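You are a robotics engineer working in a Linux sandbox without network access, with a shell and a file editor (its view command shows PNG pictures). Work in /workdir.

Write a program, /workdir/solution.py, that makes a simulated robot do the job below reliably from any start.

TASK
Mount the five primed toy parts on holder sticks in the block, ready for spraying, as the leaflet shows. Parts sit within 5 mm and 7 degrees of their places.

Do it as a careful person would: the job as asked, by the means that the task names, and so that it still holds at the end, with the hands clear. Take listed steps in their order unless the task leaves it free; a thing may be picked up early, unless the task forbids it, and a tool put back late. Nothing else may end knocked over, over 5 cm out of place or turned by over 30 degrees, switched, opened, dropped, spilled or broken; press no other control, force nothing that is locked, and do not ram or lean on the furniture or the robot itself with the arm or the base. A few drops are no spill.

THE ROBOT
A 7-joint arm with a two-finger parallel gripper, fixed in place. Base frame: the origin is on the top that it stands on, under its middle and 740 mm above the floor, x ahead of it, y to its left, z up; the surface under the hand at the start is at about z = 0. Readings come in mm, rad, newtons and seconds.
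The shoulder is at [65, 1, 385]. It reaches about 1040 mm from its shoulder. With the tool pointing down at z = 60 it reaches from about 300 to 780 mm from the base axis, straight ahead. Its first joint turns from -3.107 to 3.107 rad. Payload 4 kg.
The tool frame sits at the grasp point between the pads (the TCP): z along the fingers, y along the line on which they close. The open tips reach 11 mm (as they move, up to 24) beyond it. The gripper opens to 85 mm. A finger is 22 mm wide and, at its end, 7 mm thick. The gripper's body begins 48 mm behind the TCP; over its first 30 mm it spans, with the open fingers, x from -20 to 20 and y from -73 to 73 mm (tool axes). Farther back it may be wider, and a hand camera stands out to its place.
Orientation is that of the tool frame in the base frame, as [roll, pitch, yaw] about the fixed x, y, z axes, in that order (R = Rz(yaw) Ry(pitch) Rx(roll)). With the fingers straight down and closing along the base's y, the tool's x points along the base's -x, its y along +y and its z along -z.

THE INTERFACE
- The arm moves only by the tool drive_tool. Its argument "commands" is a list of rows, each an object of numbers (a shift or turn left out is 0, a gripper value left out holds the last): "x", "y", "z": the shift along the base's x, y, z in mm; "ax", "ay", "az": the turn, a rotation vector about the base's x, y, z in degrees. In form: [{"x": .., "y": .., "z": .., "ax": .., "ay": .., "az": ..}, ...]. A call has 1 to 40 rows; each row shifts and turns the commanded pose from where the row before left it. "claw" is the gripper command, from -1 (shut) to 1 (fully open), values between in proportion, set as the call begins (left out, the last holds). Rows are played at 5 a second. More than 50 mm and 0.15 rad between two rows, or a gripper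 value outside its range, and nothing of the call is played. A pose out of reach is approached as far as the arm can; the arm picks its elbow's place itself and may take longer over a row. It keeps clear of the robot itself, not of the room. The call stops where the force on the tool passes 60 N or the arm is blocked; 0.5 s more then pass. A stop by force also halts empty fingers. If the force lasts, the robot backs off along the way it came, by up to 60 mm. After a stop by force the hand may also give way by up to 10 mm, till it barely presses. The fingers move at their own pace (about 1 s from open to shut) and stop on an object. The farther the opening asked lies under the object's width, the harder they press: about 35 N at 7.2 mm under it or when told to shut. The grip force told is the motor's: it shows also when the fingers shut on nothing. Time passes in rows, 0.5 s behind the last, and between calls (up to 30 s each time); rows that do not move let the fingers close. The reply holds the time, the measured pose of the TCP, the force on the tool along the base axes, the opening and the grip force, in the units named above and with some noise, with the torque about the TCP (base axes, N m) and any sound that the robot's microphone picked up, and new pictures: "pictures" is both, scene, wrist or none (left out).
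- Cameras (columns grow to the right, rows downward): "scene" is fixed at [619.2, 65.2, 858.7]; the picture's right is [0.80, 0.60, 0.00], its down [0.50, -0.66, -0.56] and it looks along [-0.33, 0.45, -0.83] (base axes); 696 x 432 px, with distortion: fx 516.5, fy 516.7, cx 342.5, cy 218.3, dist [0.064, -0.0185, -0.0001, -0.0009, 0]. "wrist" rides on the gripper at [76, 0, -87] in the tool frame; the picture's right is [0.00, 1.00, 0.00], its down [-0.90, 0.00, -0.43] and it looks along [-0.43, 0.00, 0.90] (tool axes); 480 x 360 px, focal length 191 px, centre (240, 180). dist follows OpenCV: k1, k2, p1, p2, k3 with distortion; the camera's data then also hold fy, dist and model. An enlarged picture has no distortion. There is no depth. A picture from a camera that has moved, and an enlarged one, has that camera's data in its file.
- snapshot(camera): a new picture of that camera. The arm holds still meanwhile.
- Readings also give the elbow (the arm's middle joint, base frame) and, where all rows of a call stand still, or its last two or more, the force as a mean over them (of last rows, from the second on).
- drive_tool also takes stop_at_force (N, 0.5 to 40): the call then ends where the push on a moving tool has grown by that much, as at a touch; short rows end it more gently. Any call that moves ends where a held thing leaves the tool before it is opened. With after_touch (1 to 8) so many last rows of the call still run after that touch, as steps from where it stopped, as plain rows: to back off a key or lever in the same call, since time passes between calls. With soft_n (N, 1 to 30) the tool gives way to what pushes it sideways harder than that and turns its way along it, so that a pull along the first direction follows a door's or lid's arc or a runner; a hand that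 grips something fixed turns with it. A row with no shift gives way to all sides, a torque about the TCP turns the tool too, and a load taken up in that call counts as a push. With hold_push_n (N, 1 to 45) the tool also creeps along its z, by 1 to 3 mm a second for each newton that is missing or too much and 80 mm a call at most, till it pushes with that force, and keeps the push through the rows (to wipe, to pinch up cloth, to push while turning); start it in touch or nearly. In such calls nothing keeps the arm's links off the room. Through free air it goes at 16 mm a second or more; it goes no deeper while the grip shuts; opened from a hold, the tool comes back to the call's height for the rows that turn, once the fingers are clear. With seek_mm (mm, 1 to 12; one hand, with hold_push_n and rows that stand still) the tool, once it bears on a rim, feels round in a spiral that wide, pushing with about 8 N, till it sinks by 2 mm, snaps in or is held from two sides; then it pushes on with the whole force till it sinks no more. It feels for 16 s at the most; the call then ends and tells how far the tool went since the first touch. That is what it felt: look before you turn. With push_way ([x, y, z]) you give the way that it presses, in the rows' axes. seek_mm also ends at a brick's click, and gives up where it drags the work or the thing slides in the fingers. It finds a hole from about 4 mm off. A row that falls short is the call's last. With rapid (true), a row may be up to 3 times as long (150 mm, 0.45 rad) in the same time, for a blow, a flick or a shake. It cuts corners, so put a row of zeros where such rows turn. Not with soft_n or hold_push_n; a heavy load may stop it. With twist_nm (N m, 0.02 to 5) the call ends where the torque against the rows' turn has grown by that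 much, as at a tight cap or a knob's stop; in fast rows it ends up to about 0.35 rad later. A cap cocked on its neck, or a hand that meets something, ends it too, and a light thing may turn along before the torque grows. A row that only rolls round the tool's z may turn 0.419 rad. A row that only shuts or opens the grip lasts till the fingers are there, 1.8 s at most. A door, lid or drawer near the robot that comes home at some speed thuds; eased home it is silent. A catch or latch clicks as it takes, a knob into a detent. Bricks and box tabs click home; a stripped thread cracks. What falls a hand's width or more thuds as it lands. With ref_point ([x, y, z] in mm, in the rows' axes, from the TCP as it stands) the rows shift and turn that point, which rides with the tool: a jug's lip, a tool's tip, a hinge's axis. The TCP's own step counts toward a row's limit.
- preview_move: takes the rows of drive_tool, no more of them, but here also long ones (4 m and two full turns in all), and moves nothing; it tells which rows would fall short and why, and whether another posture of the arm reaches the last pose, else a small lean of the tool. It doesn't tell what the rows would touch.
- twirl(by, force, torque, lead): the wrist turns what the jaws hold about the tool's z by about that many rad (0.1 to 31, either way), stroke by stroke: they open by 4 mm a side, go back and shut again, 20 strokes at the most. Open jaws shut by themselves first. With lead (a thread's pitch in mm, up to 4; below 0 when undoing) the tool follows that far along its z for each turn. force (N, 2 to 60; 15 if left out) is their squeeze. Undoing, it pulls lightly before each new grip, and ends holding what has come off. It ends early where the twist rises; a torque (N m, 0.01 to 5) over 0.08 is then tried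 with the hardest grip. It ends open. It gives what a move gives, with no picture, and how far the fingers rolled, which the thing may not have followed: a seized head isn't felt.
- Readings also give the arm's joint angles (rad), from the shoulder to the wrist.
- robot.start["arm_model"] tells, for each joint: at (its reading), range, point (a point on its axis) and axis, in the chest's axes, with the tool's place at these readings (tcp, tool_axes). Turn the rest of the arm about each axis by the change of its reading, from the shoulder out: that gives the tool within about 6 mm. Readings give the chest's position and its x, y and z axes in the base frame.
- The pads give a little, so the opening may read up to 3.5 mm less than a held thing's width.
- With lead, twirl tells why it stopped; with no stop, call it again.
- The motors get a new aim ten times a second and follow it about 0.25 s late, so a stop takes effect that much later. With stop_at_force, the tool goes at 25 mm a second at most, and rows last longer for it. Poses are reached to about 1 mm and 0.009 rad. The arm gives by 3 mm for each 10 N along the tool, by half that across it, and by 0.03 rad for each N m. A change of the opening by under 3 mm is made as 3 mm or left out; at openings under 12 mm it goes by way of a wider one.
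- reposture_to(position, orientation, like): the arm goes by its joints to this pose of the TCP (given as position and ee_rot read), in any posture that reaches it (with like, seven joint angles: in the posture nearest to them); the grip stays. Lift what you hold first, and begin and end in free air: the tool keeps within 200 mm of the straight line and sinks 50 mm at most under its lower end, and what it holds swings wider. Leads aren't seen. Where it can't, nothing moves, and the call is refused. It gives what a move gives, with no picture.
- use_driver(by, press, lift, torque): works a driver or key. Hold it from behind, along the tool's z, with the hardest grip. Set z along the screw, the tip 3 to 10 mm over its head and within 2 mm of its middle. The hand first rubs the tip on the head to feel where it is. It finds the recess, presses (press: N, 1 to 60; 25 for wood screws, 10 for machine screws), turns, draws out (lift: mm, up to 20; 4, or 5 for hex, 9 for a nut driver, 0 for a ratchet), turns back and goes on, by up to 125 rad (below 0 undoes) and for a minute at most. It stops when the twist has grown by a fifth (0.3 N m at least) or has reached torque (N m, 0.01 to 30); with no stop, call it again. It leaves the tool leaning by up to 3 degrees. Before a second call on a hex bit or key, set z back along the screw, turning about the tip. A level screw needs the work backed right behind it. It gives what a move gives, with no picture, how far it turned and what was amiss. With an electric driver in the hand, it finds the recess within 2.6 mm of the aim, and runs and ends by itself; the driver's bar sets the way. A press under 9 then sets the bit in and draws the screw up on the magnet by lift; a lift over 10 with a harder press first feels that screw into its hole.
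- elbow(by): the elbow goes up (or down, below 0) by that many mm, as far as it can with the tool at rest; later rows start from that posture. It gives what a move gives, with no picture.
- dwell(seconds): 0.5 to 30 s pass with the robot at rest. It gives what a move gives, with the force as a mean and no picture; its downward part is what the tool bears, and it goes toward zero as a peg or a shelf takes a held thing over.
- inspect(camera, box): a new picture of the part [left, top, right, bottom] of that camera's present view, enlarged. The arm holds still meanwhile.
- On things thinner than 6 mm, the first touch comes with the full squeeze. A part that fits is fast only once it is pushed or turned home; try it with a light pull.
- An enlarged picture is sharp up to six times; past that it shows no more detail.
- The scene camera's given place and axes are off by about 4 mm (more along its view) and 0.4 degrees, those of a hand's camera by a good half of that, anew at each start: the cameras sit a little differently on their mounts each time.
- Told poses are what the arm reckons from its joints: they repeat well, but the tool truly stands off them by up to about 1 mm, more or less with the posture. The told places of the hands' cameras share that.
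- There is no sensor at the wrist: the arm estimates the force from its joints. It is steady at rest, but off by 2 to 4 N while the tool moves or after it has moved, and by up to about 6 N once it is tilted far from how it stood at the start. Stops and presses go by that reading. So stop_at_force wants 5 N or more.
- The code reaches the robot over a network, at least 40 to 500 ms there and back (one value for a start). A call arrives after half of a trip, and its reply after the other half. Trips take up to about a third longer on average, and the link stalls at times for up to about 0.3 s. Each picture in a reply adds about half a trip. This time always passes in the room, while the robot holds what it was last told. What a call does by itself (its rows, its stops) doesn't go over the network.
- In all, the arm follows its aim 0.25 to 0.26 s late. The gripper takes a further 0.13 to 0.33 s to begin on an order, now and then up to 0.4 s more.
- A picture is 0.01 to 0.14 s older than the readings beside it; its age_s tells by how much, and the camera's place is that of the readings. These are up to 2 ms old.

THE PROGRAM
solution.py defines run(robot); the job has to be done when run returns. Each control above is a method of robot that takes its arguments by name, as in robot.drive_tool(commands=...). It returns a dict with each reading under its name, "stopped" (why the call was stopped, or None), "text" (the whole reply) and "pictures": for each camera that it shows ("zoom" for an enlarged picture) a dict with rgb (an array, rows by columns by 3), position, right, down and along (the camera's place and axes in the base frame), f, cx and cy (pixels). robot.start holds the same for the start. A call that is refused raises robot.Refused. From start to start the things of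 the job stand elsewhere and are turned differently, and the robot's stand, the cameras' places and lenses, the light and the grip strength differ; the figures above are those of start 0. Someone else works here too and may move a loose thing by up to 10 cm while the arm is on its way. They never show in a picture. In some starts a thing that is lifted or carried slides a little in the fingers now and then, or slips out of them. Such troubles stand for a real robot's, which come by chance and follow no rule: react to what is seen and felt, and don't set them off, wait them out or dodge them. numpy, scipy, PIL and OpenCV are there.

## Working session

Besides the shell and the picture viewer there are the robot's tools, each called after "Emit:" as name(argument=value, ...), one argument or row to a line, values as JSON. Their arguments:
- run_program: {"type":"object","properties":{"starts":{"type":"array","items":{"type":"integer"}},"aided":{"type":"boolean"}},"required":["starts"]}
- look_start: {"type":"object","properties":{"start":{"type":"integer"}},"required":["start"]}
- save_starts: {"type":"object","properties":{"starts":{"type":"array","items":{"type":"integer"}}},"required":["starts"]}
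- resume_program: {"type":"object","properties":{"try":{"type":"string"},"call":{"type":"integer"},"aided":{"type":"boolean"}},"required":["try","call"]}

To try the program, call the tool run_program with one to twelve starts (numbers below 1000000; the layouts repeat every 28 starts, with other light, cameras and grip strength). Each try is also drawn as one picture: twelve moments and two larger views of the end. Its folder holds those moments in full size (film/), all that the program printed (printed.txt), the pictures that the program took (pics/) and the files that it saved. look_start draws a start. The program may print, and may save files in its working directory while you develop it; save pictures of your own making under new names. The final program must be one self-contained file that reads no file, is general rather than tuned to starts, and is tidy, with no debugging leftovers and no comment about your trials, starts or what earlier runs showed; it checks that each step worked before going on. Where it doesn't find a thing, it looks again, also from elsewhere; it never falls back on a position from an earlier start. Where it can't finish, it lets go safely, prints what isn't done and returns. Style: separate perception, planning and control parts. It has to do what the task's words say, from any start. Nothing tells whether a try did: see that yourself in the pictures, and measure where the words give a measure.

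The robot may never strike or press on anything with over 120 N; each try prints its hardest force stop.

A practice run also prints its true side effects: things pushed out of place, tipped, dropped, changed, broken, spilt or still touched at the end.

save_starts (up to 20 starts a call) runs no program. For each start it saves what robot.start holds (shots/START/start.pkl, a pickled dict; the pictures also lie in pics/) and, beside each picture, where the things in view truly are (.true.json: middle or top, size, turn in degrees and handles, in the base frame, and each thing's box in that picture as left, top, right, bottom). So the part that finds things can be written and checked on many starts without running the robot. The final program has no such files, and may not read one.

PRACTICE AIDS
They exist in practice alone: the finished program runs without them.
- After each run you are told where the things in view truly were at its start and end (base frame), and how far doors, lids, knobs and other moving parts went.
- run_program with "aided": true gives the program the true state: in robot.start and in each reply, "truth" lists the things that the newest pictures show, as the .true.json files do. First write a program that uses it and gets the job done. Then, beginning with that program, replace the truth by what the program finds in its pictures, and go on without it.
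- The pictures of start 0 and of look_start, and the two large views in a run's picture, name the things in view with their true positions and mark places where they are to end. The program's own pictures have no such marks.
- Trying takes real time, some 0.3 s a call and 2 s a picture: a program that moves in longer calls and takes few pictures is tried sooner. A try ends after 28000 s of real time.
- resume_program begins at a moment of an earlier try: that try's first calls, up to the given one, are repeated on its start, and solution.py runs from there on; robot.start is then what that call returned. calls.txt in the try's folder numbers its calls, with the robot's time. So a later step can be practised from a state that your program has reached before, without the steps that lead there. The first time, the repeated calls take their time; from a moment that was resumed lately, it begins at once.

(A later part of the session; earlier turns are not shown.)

```bash
cd /workdir; cat src/3_planning.py
```

```text
# ======================================================================================================================
# Planning
# ======================================================================================================================

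class Kinematics:
    """The arm's joints: exact from angles to poses, and close to exact from poses to angles."""
    UPPER_ARM, FOREARM, HAND = 420.8, 314.3, 309.5
    SWIVELS = np.radians([0, -20, 20, -40, 40, -60, 60])

    def __init__(self, start):
        model, chest = start["arm_model"], np.array(start["chest position"])
        self.at, self.axes = np.array(model["at"]), unit(np.array(model["axis"]))
        self.points = np.array(model["point"]) + chest
        self.tool = pose_of(np.array(model["tcp"]) + chest, np.array(model["tool_axes"]).T)
        self.low, self.high = np.array(model["range"]).T
        self.shoulder = np.append(self.points[0, :2], self.points[1, 2])

    def forward(self, angles):
        """The tool's pose, and a point and the axis of each joint."""
        so_far, points, axes = np.eye(4), [], []
        for i, (point, axis) in enumerate(zip(self.points, self.axes)):
            rotation = turn(np.multiply.outer(angles[..., i] - self.at[i], axis))
            so_far = so_far @ pose_of(point - rotation @ point, rotation)
            points.append(carried(so_far, [point])[..., 0, :])
            axes.append(so_far[..., :3, :3] @ axis)
        return so_far @ self.tool, np.stack(points, -2), np.stack(axes, -2)

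    def links(self, angles):
        """The tool's pose, the elbow and the wrist."""
        tool, points, _ = self.forward(angles)
        return tool, points[..., 3, :], place_of(tool) - self.HAND * axis_of(tool)

    def leeway(self, angles):
        return np.minimum(angles - self.low, self.high - angles)

    def postures(self, poses):
        """For each pose, the angles (n, k, 7) of k postures, what each costs, their elbows and the wrist."""
        wrist = place_of(poses) - self.HAND * axis_of(poses)
        way = unit(wrist - self.shoulder)[:, None]
        span = np.linalg.norm(wrist - self.shoulder, axis=-1)[:, None]
        a, b = self.UPPER_ARM, self.FOREARM
        bend = np.arccos(np.clip((span ** 2 - a * a - b * b) / (2 * a * b), -1, 1))
        lean = np.arccos(np.clip((span ** 2 + a * a - b * b) / (2 * a * span), -1, 1))[..., None]
        above = unit(UP - way * way[..., 2:])
        out = above * np.cos(self.SWIVELS)[:, None] + np.cross(way, above) * np.sin(self.SWIVELS)[:, None]
        upper = way * np.cos(lean) + out * np.sin(lean)
        elbow = self.shoulder + a * upper
        side = np.where(dot(upper[..., :2], way[..., :2]) < 0, -1, 1)
        q1, q2 = np.arctan2(side * upper[..., 1], side * upper[..., 0]), side * np.arccos(upper[..., 2])
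        frame = yawed(q1) @ pitched(q2)
        fore = np.einsum("nkji,nkj->nki", frame, wrist[:, None] - elbow)
        q3, q4 = -np.arctan2(fore[..., 1], fore[..., 0]), bend + 0 * q1
        rest = np.swapaxes(frame @ yawed(-q3) @ pitched(q4), -1, -2) @ poses[:, None, :3, :3] @ yawed(np.pi)
        angles = np.concatenate([np.stack([
            q1, q2, q3, q4, -np.arctan2(s * rest[..., 1, 2], s * rest[..., 0, 2]),
            s * np.arccos(np.clip(rest[..., 2, 2], -1, 1)), -np.arctan2(s * rest[..., 2, 1], -s * rest[..., 2, 0]),
        ], -1) for s in (1, -1)], 1)
        room = self.leeway(angles) * [1, 1, 1, 2, 1, 1, 1]
        room[..., 3] = np.minimum(room[..., 3], (angles[..., 3] - 0.2) * 0.7)
        cost = (np.tile(self.SWIVELS, 2) ** 2 + 8 * (np.maximum(0.45 - room, 0) ** 2).sum(-1)
                + 6 * np.maximum(0.3 - abs(angles[..., 5]), 0) ** 2)
        return angles, np.where(room.min(-1) > 0.08, cost, np.inf), np.tile(elbow, (1, 2, 1)), wrist

    def solve(self, angles, target, whole_pose=True):
        """Angles near the given ones that bring the tool to the target, or only its TCP there, by the big joints."""
        angles = angles.copy()
        rows, joints = (6, list(range(7))) if whole_pose else (3, [0, 1, 2, 3])
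        for _ in range(8):
            tool, points, axes = self.forward(angles)
            shift, rotation = pose_error(tool, target)
            jacobian = np.vstack([np.cross(axes, place_of(tool) - points).T / 300, axes.T])[:rows, joints]
            damping = (1e-3 if whole_pose else 3e-2) * np.eye(rows)
            step = jacobian.T @ np.linalg.solve(jacobian @ jacobian.T + damping, np.r_[shift / 300, rotation][:rows])
            angles[joints] += step / max(1, abs(step).max() / 0.3)
            angles = np.clip(angles, self.low + 0.03, self.high - 0.03)
        return angles


@lru_cache(maxsize=None)
def hand_model(opening, closing_to):
    """The hand's boxes with a margin on all but the fingers, and points on the fingers and on the rest."""
    fingers, rest = hand_boxes(opening, closing_to)
    rest = [b.grown(3) for b in rest + [HAND_CAMERA_BOX]]
    return (fingers + rest, np.vstack([b.rim_points(12) for b in fingers]), np.vstack([b.rim_points(30) for b in rest]))


def nearest(boxes, points):
    return np.min([b.distance(points) for b in boxes], 0)


class Space:
    """The things in the arm's way, and how far a pose keeps from them."""

    def __init__(self, world, without=(), ground=TABLE):
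        self.floors = [ground, world.board.solid] + ([world.block.solid] if world.block else [])
        self.tall = STAND + [world.leaflet.solid.grown(4) if world.leaflet else UNDER_LEAFLET_HEIGHT]
        self.mid_board = MID_BOARD.moved(world.board.pose)
        self.balls = balls_of(thing for thing in world.things if thing not in without)
        if world.rack is not None:
            rack = world.board.pose @ world.rack
            saddles = carried(rack, SADDLES)
            self.balls = np.vstack([self.balls, np.c_[saddles, np.full(len(saddles), SADDLE_RADIUS)]])
            self.tall.append(WALL.moved(rack))

    def hand_room(self, poses, opening, closing_to=None):
        """The room under the finger tips, and the least room anywhere else round the hand."""
        boxes, finger_points, other_points = hand_model(round(opening), closing_to and round(closing_to))
        fingers, others = carried(poses, finger_points), carried(poses, other_points)
        room = np.minimum(nearest(self.tall + [ARM_BASE], fingers).min(-1),
                          nearest(self.floors + self.tall + [ARM_BASE], others).min(-1))
        if len(self.balls):
            room = np.minimum(room, (nearest(boxes, carried(inverse(poses), self.balls[:, :3])) - self.balls[:, 3]).min(-1))
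        return nearest(self.floors, fingers).min(-1), room

    def arm_room(self, shoulder, elbow, wrist):
        along = np.linspace(0, 1, 8)[:, None]
        elbow, wrist = elbow[..., None, :], wrist[..., None, :]
        points = np.concatenate([shoulder + (elbow - shoulder) * along[2:], elbow + (wrist - elbow) * along], -2)
        return nearest(self.floors + self.tall, points).min(-1) - 62

    def ball_room(self, points):
        """How far points are from the turned things and the saddles."""
        return (np.linalg.norm(points[..., None, :] - self.balls[:, :3], axis=-1) - self.balls[:, 3]).min(-1, initial=1e3)

    def thing_room(self, kind, poses):
        """The room round a thing of that kind: from the floors, and from all else."""
        centres, radii = carried(poses, np.outer(kind.balls[:, 0], UP)), kind.balls[:, 1]
        room = np.minimum(nearest(self.tall + [ARM_BASE], centres), self.ball_room(centres))
        return (nearest(self.floors, centres) - radii).min(-1), (room - radii).min(-1)


@dataclass
class Stance:
    """A tool pose, with the pose from which it is approached and the arm's angles there."""
    cost: float
    pose: np.ndarray
    hover: np.ndarray
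    angles: np.ndarray


@dataclass
class Grasp:
    stance: Stance
    thing: Thing
    opening: float

    @property
    def held(self):
        """The thing in the tool's frame."""
        return Thing(self.thing.kind, inverse(self.stance.pose) @ self.thing.pose)


@dataclass
class Push:
    stance: Stance
    shift: np.ndarray


def open_width(kind, tight=False):
    """The opening with which a thing is approached and left."""
    return kind.width + (7 if tight else 18 if kind in STICKS else 13)


class Planner:
    HOVER = 55.0
    SPINS = all_round(10)

    def __init__(self, kinematics, scene_lens):
        self.kinematics, self.scene_lens = kinematics, scene_lens
        self.shunned = []  # tool poses that led to trouble
        self.pushed = []  # places from which pushes have begun

    def stances(self, space, poses, hovers, opening, near, extra=0.0, closing_to=None, keep=1, in_view=0.0):
        """The best few of the tool poses that the arm can take up, coming from their hovers. It costs `in_view` if
        the forearm hides the fingers from the scene camera."""
        _, cost, elbow, wrist = self.kinematics.postures(poses)
        angles, hover_cost, hover_elbow, hover_wrist = self.kinematics.postures(hovers)
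        cost = cost + hover_cost + 0.12 * abs(angles - near).sum(-1) + np.reshape(extra, (-1, 1))
        if in_view:
            forearm = elbow[..., None, :] + (wrist[:, None] - elbow)[..., None, :] * np.linspace(0, 1, 6)[:, None]
            sight = unit(self.scene_lens.eye - place_of(poses))[:, None, None]
            aside = np.linalg.norm(np.cross(forearm - place_of(poses)[:, None, None], sight), axis=-1).min(-1)
            cost += in_view * (aside < 75)
        for pose in self.shunned:
            cost += 2 * np.exp(-(((poses - pose)[:, :3] / [0.4, 0.4, 0.4, 40]) ** 2).sum((1, 2)))[:, None]
        order = np.argsort(cost.min(1))[:np.isfinite(cost.min(1)).sum()]
        found = []
        for batch in np.split(order, range(48, len(order), 48)):
            if not len(batch) or (len(found) >= keep and found[keep - 1].cost <= cost[batch[0]].min()):
                break
            tips, room = space.hand_room(poses[batch], opening, closing_to)
            arm = np.minimum(space.arm_room(self.kinematics.shoulder, elbow[batch], wrist[batch, None]),
                             space.arm_room(self.kinematics.shoulder, hover_elbow[batch], hover_wrist[batch, None]))
            total = cost[batch] + np.where(arm > 5, np.maximum(1 - arm / 40, 0), np.inf)
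            total += np.where((tips > 1) & (room > 1), 3 * np.maximum(1 - room / 12, 0) ** 2, np.inf)[:, None]
            for i, options in zip(batch, total):
                if (np.isfinite(options.min()) and min(space.hand_room(hovers[i], opening)) > 6
                        and (not closing_to or space.hand_room(poses[i], closing_to)[1] > -1)):
                    found.append(Stance(options.min(), poses[i], hovers[i], angles[i, options.argmin()]))
            found.sort(key=lambda s: s.cost)
        return found[:keep]

    def viewpoint(self, space, target, distance, headings, slant, near):
        """A stance from which the hand camera looks down at a target, about as far off, turned and slanted as asked."""
        heading, off, slants, reach = np.array(list(product(
            headings, np.radians([0, -15, 15, -35, 35, -70, 70]), range(-45, 46, 15), distance * np.array([1, 1.3])))).T
        rotation = yawed(heading + off) @ turn(np.outer(np.pi + np.radians(slants), [1, 0, 0]))
        poses = pose_of(target - reach[:, None] * rotation[..., 2], rotation) @ inverse(SIGHT_PAST_FINGERS)
        extra = abs(abs(slants) - slant) / 30 + 2 * abs(off) + 2 * (reach / distance - 1)
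        return first(self.stances(space, poses, poses, 85, near, extra))

    def showing(self, world, held, near):
        """A stance over the board that shows the scene camera a held part's socket, or a held stick from its side."""
        spots = carried(world.board.pose, grid((240, 100), 50, (200, 280)))
        spots = spots[self.scene_lens.frames(self.scene_lens.project(spots), margin=70)]
        spots = spots[np.argsort(abs(np.linalg.norm(spots[:, :2], axis=1) - 550))[:12], None]
        rotations = all_round(30)[:, None, None] @ pitched(np.radians([180, 150, 120, 95, 70]))[:, None] @ all_round(45)
        rotations = rotations.reshape(-1, 3, 3)
        sight = unit(self.scene_lens.eye - spots)
        facing = abs(dot(sight, rotations[:, :, 1])) if held.kind in STICKS else -dot(sight, rotations @ axis_of(held.pose))
        poses = pose_of(spots, rotations).reshape(-1, 4, 4)
        return first(self.stances(Space(world), poses, poses, held.kind.width, near, 12 * (1 - facing), in_view=6))

    def grasps(self, world, thing, near, tight):
        """Ways to take hold of a thing where it is, best first. Tight ones open less, and grip a rod anywhere."""
        kind, axis = thing.kind, axis_of(thing.pose)
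        is_stick, opening = kind in STICKS, open_width(kind, tight)
        square = np.arctan2(axis[1], axis[0]) + np.pi / 2
        heading, slope, tilt = np.array(list(product(
            square + np.radians(np.arange(0, 360, 15)), np.radians([0, -8, 8, -16, 16, -24, 24] if is_stick else [0]),
            np.radians(np.arange(-70, 71, 5 if is_stick else 10))))).T
        closing = np.c_[np.cos(heading) * np.cos(slope), np.sin(heading) * np.cos(slope), np.sin(slope)]
        skew = abs(90 - degrees_between(closing, axis))
        if is_stick:
            closing = unit(closing - np.outer(closing @ axis, axis))
        down = unit(closing * closing[:, 2:] - UP)
        z = down * np.cos(tilt)[:, None] + np.cross(closing, down) * np.sin(tilt)[:, None]
        rotation = np.stack([np.cross(closing, z), closing, z], -1)
        tip_unseen = rotation[..., 0] @ axis > 0
        extra = 3 * abs(slope) + (1.0 * tip_unseen if is_stick else skew / 15 + 0.5 * tilt ** 2)
        extra += is_stick * np.maximum(degrees_between(z, -axis) - 75, 0) / 10
        usable = skew < (7.6 if is_stick else 62)
        rotation, extra = rotation[usable], extra[usable]
        poses, costs = [], []
        for height in self.grip_heights(kind, tight):
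            at = pose_of(place_of(thing.pose) + axis * height, rotation)
            depth = self.grip_depth(world, kind, at, opening)
            poses.append(shifted(at, -axis_of(at) * depth[:, None]))
            costs.append(extra + self.shallow_cost(kind, depth, rotation, axis) + abs(height - kind.waist) / 60)
        poses, costs = np.concatenate(poses), np.concatenate(costs)
        if is_stick:
            room = cork_room(kind, inverse(poses) @ thing.pose)
            costs += np.where(room > 1, np.maximum(4 - room, 0) / 3, np.inf)
        poses, costs = poses[np.isfinite(costs)], costs[np.isfinite(costs)]
        hovers = np.concatenate([shifted(poses, UP * self.HOVER), shifted(poses, -axis_of(poses) * self.HOVER)])
        found = self.stances(Space(world, [thing]), np.concatenate([poses, poses]), hovers, opening, near,
                             np.r_[costs, costs + 1], kind.width, keep=150)
        return [Grasp(stance, thing, opening) for stance in found]

    @staticmethod
    def grip_heights(kind, tight):
< truncated lines 262-281 >
...qrt(1 - across ** 2) + 11 * across
        return np.where(corner > 4.5, np.maximum(11 - corner, 0) / 2.5, np.inf)

    def push_lines(self, space, thing):
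        """Ways to push a lying thing: cost, start and shift. The cost is low if that would give it room all round."""
        kind, axis, balls = thing.kind, axis_of(thing.pose), thing.balls()
        middle, along = kind.length / 2, unit(axis * [1, 1, 0])
        lines = [(kind.waist + 1, way, 0.0, 42) for way in circle(1, 0, 12)[0]]
        if kind in STICKS:
            lines = [(0, along, 0.0, 20), (kind.length, -along, 0.0, 20)] + [
                (height, side * np.cross(UP, along), 12 * (height - middle) / kind.length ** 2, 21 + kind.radius_at(height))
                for height in np.linspace(8, kind.length - 8, 5) for side in (-1, 1)]
        for (height, way, swing, lead), length in product(lines, (12, 25, 40)):
            shares = (1 + swing * (kind.balls[:, 0] - middle)) / (1 + swing * (height - middle))
            path = balls[:, :3] + np.linspace(0.25, 1, 4)[:, None, None] * np.outer(shares, way * length)
            rooms = np.minimum(space.ball_room(path), space.floors[2].distance(path)) - balls[:, 3]
            astray = np.maximum(space.mid_board.distance(path[-1]) - 65, 0).max()
            start = on_axis(thing, [height])[0] - way * lead
            tried = sum(np.linalg.norm(start - place) < 10 for place in self.pushed)
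            cost = (20 - np.minimum(rooms[-1], 20).mean()) / 2 + max(-rooms.min(), 0) / 2 + astray / 4 + 4 * tried
            yield cost, start, way * (length + 6)

    def choose_push(self, world, thing, near):
        """A push with the shut fingers that frees a thing which can't be gripped where it lies."""
        space, tilts = Space(world, [thing]), np.radians(grid(50, 25))
        starts, poses, shifts, costs = [], [], [], []
        for cost, start, shift in self.push_lines(space, thing):
            square = yawed(np.arctan2(shift[1], shift[0])) @ all_round(90) @ pitched(np.pi)
            at = pose_of(start, (turn(tilts)[:, None] @ square).reshape(-1, 3, 3))
            pose = shifted(at, -axis_of(at) * self.grip_depth(world, thing.kind, at, 0)[:, None])
            rooms = [space.hand_room(shifted(pose, shift * share), 0) for share in (0.5, 1)]
            tips = carried(pose, [UP * finger_reach(0)])[:, 0]
            usable = (np.min(rooms, (0, 1)) > 1) & (tips[:, 2] < start[2] + 6)
            poses += list(pose[usable])
            costs += list(cost + 3 * np.repeat(dot(tilts, tilts), 4)[usable])
            starts, shifts = starts + [start] * usable.sum(), shifts + [shift] * usable.sum()
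        if poses:
            poses = np.array(poses)
            for stance in self.stances(Space(world), poses, shifted(poses, UP * self.HOVER), 0, near, costs):
                chosen = np.where((poses == stance.pose).all((1, 2)), costs, np.inf).argmin()
                self.pushed.append(starts[chosen])
                return Push(stance, shifts[chosen])

    def placing(self, space, held, poses, near, extra):
        """The best stance that puts the held thing in one of the poses, in the scene camera's sight if it can."""
        tools = poses @ inverse(held.pose)
        eyes = carried(inverse(tools), [self.scene_lens.eye])[:, 0]
        hidden = np.min([b.entry(eyes, unit(place_of(held.pose) - eyes)) for b in hand_model(40, None)[0]], 0) < np.inf
        in_view = 1.5 if held.kind in STICKS else 0.6
        extra = extra + in_view * hidden + 0.35 * np.radians(degrees_between(axis_of(tools), -UP)) ** 4
        return first(self.stances(space, tools, shifted(tools, UP * self.HOVER), open_width(held.kind), near, extra,
                                  held.kind.width, in_view=in_view))

    def mounting(self, space, world, held, hole, near):
        """The best stance that mounts the held thing; a stick may be let go a little above the hole's bottom."""
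        gaps = np.array([0, 3, 6, 9] if held.kind in STICKS else [0])
        poses = pose_of(world.seat(held.kind, hole) + np.outer(gaps, UP)[:, None], self.SPINS).reshape(-1, 4, 4)
        return self.placing(space, held, poses, near, np.repeat(gaps, len(self.SPINS)) / 8)

    def free_spots(self, space, world):
        """A few places on the board, and their costs, that have room round them and are easy to reach."""
        spots = carried(world.board.pose, grid((290, 100), 20)) + UP * 20
        room = np.minimum(nearest(space.floors[2:] + space.tall + [ARM_BASE], spots), space.ball_room(spots))
        costs = (np.maximum(90 - room, 0) / 25) ** 2 + ((np.linalg.norm(spots[:, :2], axis=1) - 540) / 150) ** 2
        chosen = []
        for i in np.argsort(costs):
            if len(chosen) < 4 and room[i] > 35 and all(np.linalg.norm(spots[i] - spots[j]) > 70 for j in chosen):
                chosen.append(i)
        return zip(spots[chosen], costs[chosen])

    def setting_down(self, space, world, held, rotations, near):
        """The best stance that puts the held thing on the board in one of the rotations, its top towards the robot."""
        kind, axes, poses, costs = held.kind, rotations[:, :, 2], [], []
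        for spot, cost in self.free_spots(space, world):
            feet = (spot - axes * kind.length / 2) * [1, 1, 0] + np.outer(BOARD_TOP + kind.depth_under(axes), UP)
            poses += [pose_of(feet + UP * gap, rotations) for gap in (0.5, 3.5, 6.5)]
            blocked = np.where(space.thing_room(kind, poses[-1])[1] > 8, 0, np.inf)
            blocked[world.block.solid.distance(feet) < 15] = np.inf
            costs += [cost + blocked + gap + 1.5 * (1 + axes[:, :2] @ unit(spot[:2])) for gap in (0, 1, 3)]
        return self.placing(space, held, np.concatenate(poses), near, np.concatenate(costs)) if poses else None

    def standing(self, _):
        return self.SPINS

    @staticmethod
    def lying(held):
        """Rotations in which a held thing lies, with the fingers about level on both sides of it."""
        rolls = np.radians([0, -25, 25, 180, 155, 205]) - np.arctan2(held.pose[1, 0], held.pose[1, 1])
        return (all_round(20)[:, None] @ pitched(held.kind.lying_tilt) @ yawed(rolls)).reshape(-1, 3, 3)

    def hanging(self, held):
        """Rotations that a held thing has with the fingers pointing down."""
        return self.SPINS @ pitched(np.pi) @ held.pose[:3, :3]

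    def destinations(self, world, kind, without=(), may_mount=True):
        """Where a held thing may go, each with its extra cost and the planning of a stance for it."""
        space = Space(world, without)
        for rank, hole in enumerate(world.free_holes(kind) if may_mount else []):
            yield 3.0 * rank, hole, lambda held, near, hole=hole: self.mounting(space, world, held, hole, near)
        for extra, way in [(4.5, self.standing)] * (kind in PARTS) + [(12.0, self.lying), (24.0, self.hanging)]:
            yield extra, None, lambda held, near, way=way: self.setting_down(space, world, held, way(held), near)

    def delivery(self, world, held, near, may_mount):
        """The hole (None for the board) and the stance that a held thing is best brought to."""
        best = (np.inf, None, None)
        for extra, hole, plan in self.destinations(world, held.kind, may_mount=may_mount):
            stance = plan(held, near) if extra < best[0] else None
            if stance and extra + stance.cost < best[0]:
                best = (extra + stance.cost, hole, stance)
        return best[1:]

    def choose_grasp(self, world, things, near, may_mount=True, tight=False):
        """The grasp on any of the things that costs least together with what follows it."""
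        choices = [(thing, self.grasps(world, thing, near, tight)) for thing in things]
        trials = [(extra + grasps[0].stance.cost, extra, plan, grasps) for thing, grasps in choices if grasps
                  for extra, _, plan in self.destinations(world, thing.kind, [thing], may_mount)]
        best = (np.inf, None)
        for _, extra, plan, grasps in sorted(trials, key=lambda trial: trial[0]):
            known = {}
            for grasp in grasps:
                if extra + grasp.stance.cost + 1 >= best[0]:
                    break
                key = tuple(np.round(np.r_[axis_of(grasp.held.pose) * 30, place_of(grasp.held.pose) / 2]))
                if key not in known:
                    known[key] = plan(grasp.held, grasp.stance.angles)
                if known[key]:
                    best = min(best, (extra + grasp.stance.cost + known[key].cost, grasp), key=lambda b: b[0])
        return best[1] if best[1] or tight else self.choose_grasp(world, things, near, may_mount, tight=True)

    def room_along(self, space, angles, opening, held):
        """The tool's places at a series of joint angles, and the least room round arm, hand and held thing there."""
        tools, elbows, wrists = self.kinematics.links(angles)
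        rooms = [*space.hand_room(tools, opening), space.arm_room(self.kinematics.shoulder, elbows, wrists)]
        if held:
            rooms += space.thing_room(held.kind, tools @ held.pose)
        return place_of(tools), np.min(rooms, 0)

    def raised(self, angles, height):
        """Angles near the given ones that keep the whole hand above a height."""
        for _ in range(2):
            tool, _, wrist = self.kinematics.links(angles)
            lowest = min(tool[2, 3], wrist[2] - 40, (tool @ HAND_CAMERA)[2, 3] - 10)
            if lowest < height - 5:
                angles = self.kinematics.solve(angles, shifted(tool, UP * (height - lowest)), whole_pose=False)
        return angles

    def waypoints(self, space, start, goal, loaded):
        """The two ends of a way, and angles that it may lead through: over the ends, and at heights between them."""
        stops, forward = [start, goal], self.kinematics.forward
        for angles, rise in product((start, goal), (35, 90, 180)):
            stops.append(self.kinematics.solve(angles, shifted(forward(angles)[0], UP * rise)))
        between = list(np.linspace(start, goal, int(abs(goal - start).max() / 0.6) + 3))
        if loaded:
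            drawn_in = [pose_of(space.mid_board.nearest_point(place_of(forward(angles)[0]))) for angles in between]
            between += [self.kinematics.solve(*pair, whole_pose=False) for pair in zip(between, drawn_in)]
        for angles in between:
            for height in (0, 140, 190, 240, 300, 360, 430, 520):
                angles = self.raised(angles, height)
                if abs(np.array(stops) - angles).max(1).min() > 0.04:
                    stops.append(angles)
        return np.array(stops)

    def route(self, space, start, goal, opening, held=None):
        """A free way from one set of joint angles to another, as the stops between straight joint moves."""
        stops = self.waypoints(space, start, goal, bool(held))
        routes = (self.shortest_route(space, stops, opening, held, margin) for margin in (22, 12, 5))
        return first(filter(None, routes))

    def shortest_route(self, space, stops, opening, held, margin):
        """Keeps a margin from all things, or less near an end that has less, and a load over the board if it can."""
        places, rooms = self.room_along(space, stops, opening, held)

        def needed_room(at):
            from_ends = np.linalg.norm(at[:, None] - places[:2], axis=-1)
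            return np.minimum((rooms[:2] - 1.5 + from_ends * margin / 180).min(1), margin)

        @lru_cache(maxsize=None)
        def is_clear(i, j):
            steps = np.linspace(stops[i], stops[j], int(turns[i, j] / 0.025) + 3)
            at, room = self.room_along(space, steps, opening, held)
            chord = at[-1] - at[0]
            along = np.clip((at - at[0]) @ chord / (chord @ chord + 1e-6), 0, 1)
            return ((room > needed_room(at)).all() and at[:, 2].min() > at[[0, -1], 2].min() - 35
                    and np.linalg.norm(at - at[0] - np.outer(along, chord), axis=1).max() < 150)

        turns, free = abs(stops[:, None] - stops).max(-1), rooms > needed_room(places)
        costs = 0.3 + turns + np.linalg.norm(places[:, None] - places, axis=-1) / 300
        if held:
            halfway = place_of(self.kinematics.forward((stops[:, None] + stops) / 2)[0])
            astray = np.maximum(space.mid_board.distance(halfway), 0)
            costs *= 1 + np.minimum(2 * astray + astray.diagonal() + astray.diagonal()[:, None], 400) / 200
        costs[(turns > 1.6) | ~np.outer(free, free)] = np.inf
        while True:
            distances, towards_goal = dijkstra(costs, indices=1, return_predecessors=True)
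            if np.isinf(distances[0]):
                return None
            path = [0]
            while path[-1] != 1:
                path.append(towards_goal[path[-1]])
            blocked = next((leg for leg in zip(path, path[1:]) if not is_clear(*sorted(leg))), None)
            if not blocked:
                return list(stops[path[1:]])
            costs[blocked] = costs[blocked[::-1]] = np.inf

    def lift_off(self, world, held, angles, lift):
        """The shift that lifts a load and, where there is room, takes it in from the edges, though not over the block."""
        space, tool = Space(world), self.kinematics.forward(angles)[0]
        middle = carried(tool, [held.middle])[0]
        shifts = lift + grid(120, 20) @ world.board.pose[:3, :3].T
        costs = np.maximum(space.mid_board.distance(middle + shifts), 0) + 0.3 * np.linalg.norm(shifts - lift, axis=1)
        to_beat = costs[len(costs) // 2]
        costs[world.block.solid.distance((middle + shifts) * [1, 1, 0] + UP * BLOCK_TOP) < 25] = np.inf
        for i in np.argsort(costs)[:min((costs < to_beat).sum(), 20)]:
            goals = shifted(tool, np.outer(np.linspace(0, 1, 16), shifts[i]))
            path = np.array(list(accumulate(goals[1:], self.kinematics.solve, initial=angles)))
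            places, rooms = self.room_along(space, path, held.kind.width, held)
            if (abs(places - place_of(goals)).max() < 1 and self.kinematics.leeway(path[-1]).min() > 0.15
                    and rooms.min() > min(rooms[0] - 1, 6) and rooms[-1] > 10):
                return shifts[i]
        return lift

    def way_out(self, space, pose, angles, opening):
        """Where to draw the open hand straight back to from among things."""
        options = []
        for way, length in product((UP, unit(UP - axis_of(pose)), -axis_of(pose)), (30, 60, 90)):
            path = shifted(pose, np.outer(np.linspace(0, length, length // 5 + 1), way))
            reached = self.kinematics.forward(self.kinematics.solve(angles, path[-1]))[0]
            rooms = np.minimum(*space.hand_room(path, opening))
            merit = 5 * min(rooms[1:].min() - min(rooms[0], 3), 0) + min(rooms[-1], 20) - length / 30
            options.append((merit - np.linalg.norm(pose_error(reached, path[-1])[0]), path[-1]))
        return max(options, key=lambda option: option[0])[1]
```

```bash
cd /workdir; cat src/4_control.py; sed -n 1,250p src/5_job.py
```

```text
# ======================================================================================================================
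# Control
# ======================================================================================================================

class Trouble(Exception):
    """A step didn't work out."""


class Arm:
    """Moves the arm and the fingers, and keeps their latest readings."""

    def __init__(self, robot):
        self.robot = robot
        self.kinematics = Kinematics(robot.start)
        self.read(robot.start)

    def read(self, reply):
        self.pose = pose_of(reply["position"], Rotation.from_euler("xyz", reply["ee_rot"]).as_matrix())
        self.angles = np.array(reply["joint angles"])
        self.opening, self.stopped, self.force = reply["opening"], reply["stopped"], np.linalg.norm(reply["force"])

    def glide(self, target, pace=20.0, **options):
        """Goes straight to a pose nearby, by `pace` mm a row. Returns whether nothing stopped it."""
        shift, rotation = pose_error(self.pose, target)
        count = int(min(max(np.linalg.norm(shift) / pace, np.linalg.norm(rotation) / 0.08) + 1, 38))
        row = dict(zip(("x", "y", "z", "ax", "ay", "az"), map(float, np.r_[shift, np.degrees(rotation)] / count)))
        self.read(self.robot.drive_tool(commands=[row] * count + [{"x": 0.0}], **options))
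        return not self.stopped

    def settle(self, target):
        """Goes to a pose nearby and corrects what is left, unless it touches something. Returns whether it got there."""
        for _ in range(3):
            if self.force > 10 or not self.glide(target):
                return False
            shift, rotation = map(np.linalg.norm, pose_error(self.pose, target))
            if shift < 0.4 and rotation < 0.006:
                break
        return shift < 1.5 and rotation < 0.025

    def swing(self, angles, splits=2):
        """Moves the joints straight to the angles: in halves if that is refused, and by rows where a short piece is.
        Returns whether it got there."""
        pose = self.kinematics.forward(angles)[0]
        try:
            self.read(self.robot.reposture_to(position=place_of(pose).tolist(), like=angles.tolist(),
                                              orientation=Rotation.from_matrix(pose[:3, :3]).as_euler("xyz").tolist()))
        except self.robot.Refused:
            if not splits:
                return self.glide(pose) and abs(self.angles - angles).max() < 0.6
            return self.swing((self.angles + angles) / 2, splits - 1) and self.swing(angles, splits - 1)
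        return not self.stopped

    def open_to(self, width):
        self.read(self.robot.drive_tool(commands=[{"x": 0.0}], claw=float(np.clip(width / 42.5 - 1, -1, 1))))

    def solids(self):
        """The hand and the arm as boxes."""
        fingers, rest = hand_boxes(self.opening)
        boxes = [b.grown(1.5).moved(self.pose) for b in fingers + rest + [HAND_CAMERA_BOX]]
        joints = [self.kinematics.shoulder, *self.kinematics.links(self.angles)[1:]]
        for a, b in zip(joints, joints[1:]):
            frame = pose_of(a, aligning(UP, unit(b - a)))
            boxes.append(box((-55, 55), (-55, 55), (-45, np.linalg.norm(b - a) + 45), frame))
        return boxes + [ARM_BASE]


class Eyes:
    """Takes pictures with the two cameras."""

    def __init__(self, robot, arm):
        self.robot, self.arm = robot, arm
        self.scene, self.wrist = Camera("scene"), Camera("wrist")
        self.wrist_mount = inverse(arm.pose) @ self.lens(self.wrist, as_at_start=True).told

    def lens(self, camera, as_at_start=False):
        lens = Lens(self.robot.start["pictures"][camera.name], camera, self.arm.solids())
        if camera is self.wrist and not as_at_start:
            lens.told = self.arm.pose @ self.wrist_mount
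        return lens

    def look(self, camera, points=None, margin=15.0):
        """A new picture, enlarged to show the points and some mm round them."""
        lens = self.lens(camera)
        if points is not None:
            pixels, rim = lens.project(points), margin / lens.pixel_size(points)[:, None]
            low, high = np.clip([(pixels - rim).min(0), (pixels + rim).max(0)], 0, lens.size)
            size = lens.size * max(((high - low) / lens.size).max(), 1 / 6)
            if size[0] < 0.93 * lens.size[0]:
                corner = np.clip((low + high - size) / 2, 0, lens.size - size)
                reply = self.robot.inspect(camera=camera.name, box=np.round([*corner, *corner + size]).astype(int).tolist())
                return View(reply["pictures"]["zoom"], camera, lens.blinds)
        return View(self.robot.snapshot(camera=camera.name)["pictures"][camera.name], camera, lens.blinds)
# ======================================================================================================================
# The job
# ======================================================================================================================

class Job:
    MOST_TROUBLES, MOST_TRIPS, MOST_PUSHES = 16, 70, 10
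    CERTAIN, CLEAR, SEEN, FAINT = 0.52, 0.39, 0.3, 0.22  # how well a thing's outline is matched
    WELL_SEATED, SEATED = (3.3, 4.5), (5.0, 7.0)  # how far (mm, degrees) a thing should be, and may be, off its place
    PROBES = (0, 0), (1.5, 0), (-1.5, 0), (0, 1.5), (0, -1.5)  # aims round a mouth: along the pads and across them

    def __init__(self, robot):
        self.robot = robot
        self.arm = Arm(robot)
        self.eyes = Eyes(robot, self.arm)
        self.planner = Planner(self.arm.kinematics, self.eyes.lens(self.eyes.scene))
        self.world = None
        self.held = None  # in the tool's frame
        self.in_doubt = False  # of how the held thing lies in the fingers
        self.is_due = True  # whether the held thing is to be mounted, and not only to be put aside
        self.calibrated = False
        self.lost = 0  # how many things the last search didn't find
        self.suspects = []  # finds that have led to nothing
        self.false_alarms = 0
        self.deliveries = 0  # how often the held thing has been on its way
        self.mountings = Counter()  # how often each seat has been filled

    def run(self):
        troubles = trips = 0
        surveyed = current = False
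        while troubles < self.MOST_TROUBLES and trips < self.MOST_TRIPS:
            try:
                if not current:
                    self.survey()
                    surveyed = current = True
                if self.held or self.open_steps():
                    trips, surveyed = trips + 1, False
                    current = self.deliver() if self.held else self.take_on_next()
                elif surveyed:
                    break
                else:
                    current = False
            except (Trouble, self.robot.Refused) as trouble:
                print("Trouble:", trouble)
                troubles, current = troubles + 1, False
        self.wind_up()

    def open_steps(self):
        """The kinds that wait to be mounted and are at hand, in the leaflet's order."""
        at_hand = {thing.kind for thing in self.world.loose}
        return [kind for kind in KIT if kind in at_hand and self.world.free_holes(kind)]

    def take_on_next(self):
        """Begins the first open step: fetches a thing for it or, where none can be gripped, one that lies in the way,
        or else pushes one free. Returns whether all places are still known."""
        world = self.world
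        for kind in self.open_steps():
            wanted = [thing for thing in world.loose if thing.kind is kind]
            in_the_way = [thing for thing in world.loose
                          if thing.kind is not kind and min(gap_between(thing, other) for other in wanted) < 25]
            for things, self.is_due in ((wanted, True), (in_the_way, False)):
                grasp = self.planner.choose_grasp(world, things, self.arm.angles, self.is_due)
                if grasp:
                    self.fetch(grasp)
                    return True
            for thing in wanted if len(self.planner.pushed) < self.MOST_PUSHES else []:
                push = self.planner.choose_push(world, thing, self.arm.angles)
                if push:
                    self.nudge(push)
                    return False
            self.suspects += wanted
        raise Trouble("none of the things that are left can be gripped")

    def wind_up(self):
        """Leaves the hand empty and clear, and tells what isn't done."""
        for _ in range(8):
            try:
                if not self.held:
                    self.rise_to(300)
                    break
                self.is_due = False
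                self.deliver()
            except (Trouble, self.robot.Refused) as trouble:
                print("Trouble:", trouble)
        done = [kind for kind, _ in self.world.mounted] if self.world else []
        missing = [f"{count - done.count(kind)} x {kind.name}" for kind, count in KIT.items() if done.count(kind) < count]
        print("Not mounted: " + ", ".join(missing) if missing else "All five parts are mounted.")

    # Moving

    def check_grip(self):
        if self.held and self.arm.opening < 0.6 * self.held.kind.width:
            name, self.held = self.held.kind.name, None
            raise Trouble(f"the {name} has left the fingers")

    def check_move(self, arrived):
        self.check_grip()
        if not arrived:
            raise Trouble(f"a move fell short ({self.arm.stopped})")

    def rise_to(self, height):
        if self.arm.pose[2, 3] < height:
            self.arm.glide(shifted(self.arm.pose, UP * (height - self.arm.pose[2, 3])), pace=40)

    def travel(self, stance):
        """Brings the tool to a stance's hover."""
        if not stance:
            raise Trouble("no pose of the arm is free for the next step")
        space = Space(self.world, ground=UNDER_PART_HEIGHT)  # loose things may have been moved into the way
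        route = self.planner.route(space, self.arm.angles, stance.angles, self.arm.opening, self.held)
        self.planner.shunned.append(stance.pose)
        if not route:
            self.rise_to(self.arm.pose[2, 3] + 60)
            raise Trouble("no free way to the next pose")
        for angles in route:
            self.check_move(self.arm.swing(angles))
        self.planner.shunned.pop()

    def let_go(self):
        """Opens the fingers round the held thing, which now stands by itself, and draws back."""
        arm = self.arm
        arm.open_to(open_width(self.held.kind))
        self.held = None
        self.check_move(arm.glide(self.planner.way_out(Space(self.world), arm.pose, arm.angles, arm.opening)))

    # Looking

    def carried_thing(self):
        return Thing(self.held.kind, self.arm.pose @ self.held.pose)

    def in_sight(self):
        return self.world.things + ([self.carried_thing()] if self.held else [])

    def missing(self, *kinds):
        return sum(KIT[kind] for kind in kinds) - sum(thing.kind in kinds for thing in self.in_sight())

    def blinded(self, views, things=()):
        for view in views:
            view.add_blinds([thing.solid.grown(-1) for thing in (self.world.block, self.world.leaflet, *things)])
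        return views

    def look_at(self, points, margin=15.0):
        return self.blinded([self.eyes.look(camera, points, margin) for camera in (self.eyes.wrist, self.eyes.scene)])

    def look_from(self, target, distance, headings, slant=0):
        self.travel(self.planner.viewpoint(Space(self.world), target, distance, headings, slant, self.arm.angles))

    def look_over_board(self, along=0.0, slant=0):
        board = self.world.board
        self.look_from(carried(board.pose, [(along, 0, 0)])[0], 450, yaw_of(board.pose) + np.array([0, np.pi]), slant)

    def look_aside(self, side):
        board = self.world.board
        self.look_from(carried(board.pose, [(0, 220 * side, 60)])[0], 450, yaw_of(board.pose) + np.array([0, np.pi]), 15)
        return self.eyes.look(self.eyes.wrist)

    def get_bearings(self):
        """Finds the board, the leaflet and the block, and learns from the block how the cameras truly sit."""
        self.rise_to(380)
        board = find_board([self.eyes.look(self.eyes.scene)])
        if board.match < self.SEEN:
            self.rise_to(self.arm.pose[2, 3] + 100)
            board = find_board([self.eyes.look(camera) for camera in (self.eyes.scene, self.eyes.wrist)])
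        if board.match < 0.5 * self.SEEN:
            raise Trouble("the board isn't in sight")
        world = self.world = World(Thing(BOARD, pose_of(board.middle * [1, 1, 0] + UP * BOARD_TOP, yawed(yaw_of(board.pose)))))
        self.look_over_board()
        overview = [self.eyes.look(camera) for camera in (self.eyes.scene, self.eyes.wrist)]
        fit({world.board: ON_THE_LEVEL}, overview[1:], (15, 8, 4, 2))
        fit({world.board: FIXED, self.eyes.scene: SCENE_CAMERA_PLAY}, overview[:1], (15, 8, 4, 2))
        world.leaflet = find_leaflet(overview + [self.look_aside(side) for side in (-1, 1)], world.board)
        world.block = find_block(overview, world.board)
        scene = self.eyes.look(self.eyes.scene, world.block.solid.rim_points(300), 25)
        close, heading = [], np.arctan2(self.arm.pose[1, 1], self.arm.pose[0, 1])
        for turned, distance, slant in ((0, 230, 0), (2.0, 280, 30), (-2.0, 280, 30)):
            self.look_from(world.block.middle, distance, [heading + turned], slant)
            close.append(self.eyes.look(self.eyes.wrist, world.block.solid.rim_points(300), 25))
        world.block = sweep(BLOCK, [world.block.pose], grid(10, 2), close, 3)[0]
        fit({world.block: ON_THE_LEVEL, self.eyes.wrist: HAND_CAMERA_PLAY}, close, (6, 4, 3, 2, 1, 1, 0.7))
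        fit({world.board: ON_THE_LEVEL}, overview[1:], (4, 2))
        fit({world.block: FIXED, world.board: Play((2, 2, 0), (0, 0, 0.3)), self.eyes.scene: SCENE_CAMERA_PLAY},
            [overview[0], scene], (8, 5, 3, 2, 1, 1))
        if min(match_of(world.block, [view])[0] for view in close + [scene]) < self.SEEN:
            self.eyes.wrist.pose, self.eyes.scene.pose = np.eye(4), np.eye(4)
            raise Trouble("the pictures of the block don't agree")
        self.calibrated = True

    def survey(self):
        """Finds all things anew, and looks from further places while any is missing. Suspect finds come last."""
        if not self.calibrated:
            self.get_bearings()
        if not self.held:
            self.arm.open_to(max(self.arm.opening, 26))
        suspects = []
        for along, slant in ((0, 0), (200, 15), (-200, 15), (0, 30)):
            self.look_over_board(along, slant)
            self.take_stock(again=slant > 0)
            suspects += [thing for thing in self.world.loose if self.is_suspect(thing)]
            self.world.loose = [thing for thing in self.world.loose if thing not in suspects]
            if self.missing(*KIT) <= self.lost:
                break
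        for thing in suspects:
            self.admit(thing, [], self.FAINT)
        self.lost, self.suspects = self.missing(*KIT), []
        if self.lost:
            print("Not all things are in sight.")

    def is_suspect(self, thing):
        return any(other.kind is thing.kind and is_near(thing, other, 8, 180) for other in self.suspects)

    def take_stock(self, again):
        """Checks what was known, then looks for the rest. Looking again, it keeps hidden finds and takes fainter ones."""
        world, least = self.world, self.FAINT if again else self.SEEN
        tiles = [carried(world.board.pose, grid((150, 180), 30, (0, 40)) + [x, 0, 0]) for x in (-290, 0, 290)]
        views = [self.eyes.look(camera, tile) for tile in tiles for camera in (self.eyes.wrist, self.eyes.scene)]
        self.refind_slabs(views)
        former, world.loose = world.loose, []
        if self.mountings:
            self.check_seats()
        self.blinded(views, world.mounted.values())
        for thing in [thing for thing in former if not self.is_suspect(thing)]:
            found = follow(thing, views, former)
            if found.shown > 0.5 and is_near(found, thing, 4, 6):
                self.admit(found, views, least)
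            elif again and found.shown <= 0.5:
                self.admit(thing, [], least)
        put_off = []
        for thing, bonus in self.guesses(views):
            if thing.match + bonus > self.CERTAIN and not self.is_suspect(thing):
                self.admit(thing, views, least)
            else:
                put_off.append((thing.match + bonus - self.is_suspect(thing), thing))
        for _, thing in sorted(put_off, key=lambda guess: -guess[0]):
            self.admit(thing, views, least)
        for kind in STICKS:
            if again and self.missing(kind):
                close = self.look_at(world.block.solid.rim_points(300), 100)
                for stick in sticks_at_block(kind, close, world, self.in_sight()):
                    self.admit(stick, close, self.SEEN)
        lying = [thing for thing in world.loose if thing.kind in STICKS]
        if lying and world.rack is None:
            world.rack = find_rack(world.board, lying)

    def refind_slabs(self, views):
        """Follows the board, which slides under a light push, and finds the block wherever it has got to."""
        world = self.world
        board = best_fit([Thing(BOARD, world.board.pose)], views, (8, 4, 2, 1), others=self.in_sight())
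        if board.match > self.SEEN:
            world.board = board
        block = best_fit([Thing(BLOCK, world.block.pose)], views, (3, 2, 1), others=self.in_sight())
        if block.match < self.SEEN:
```

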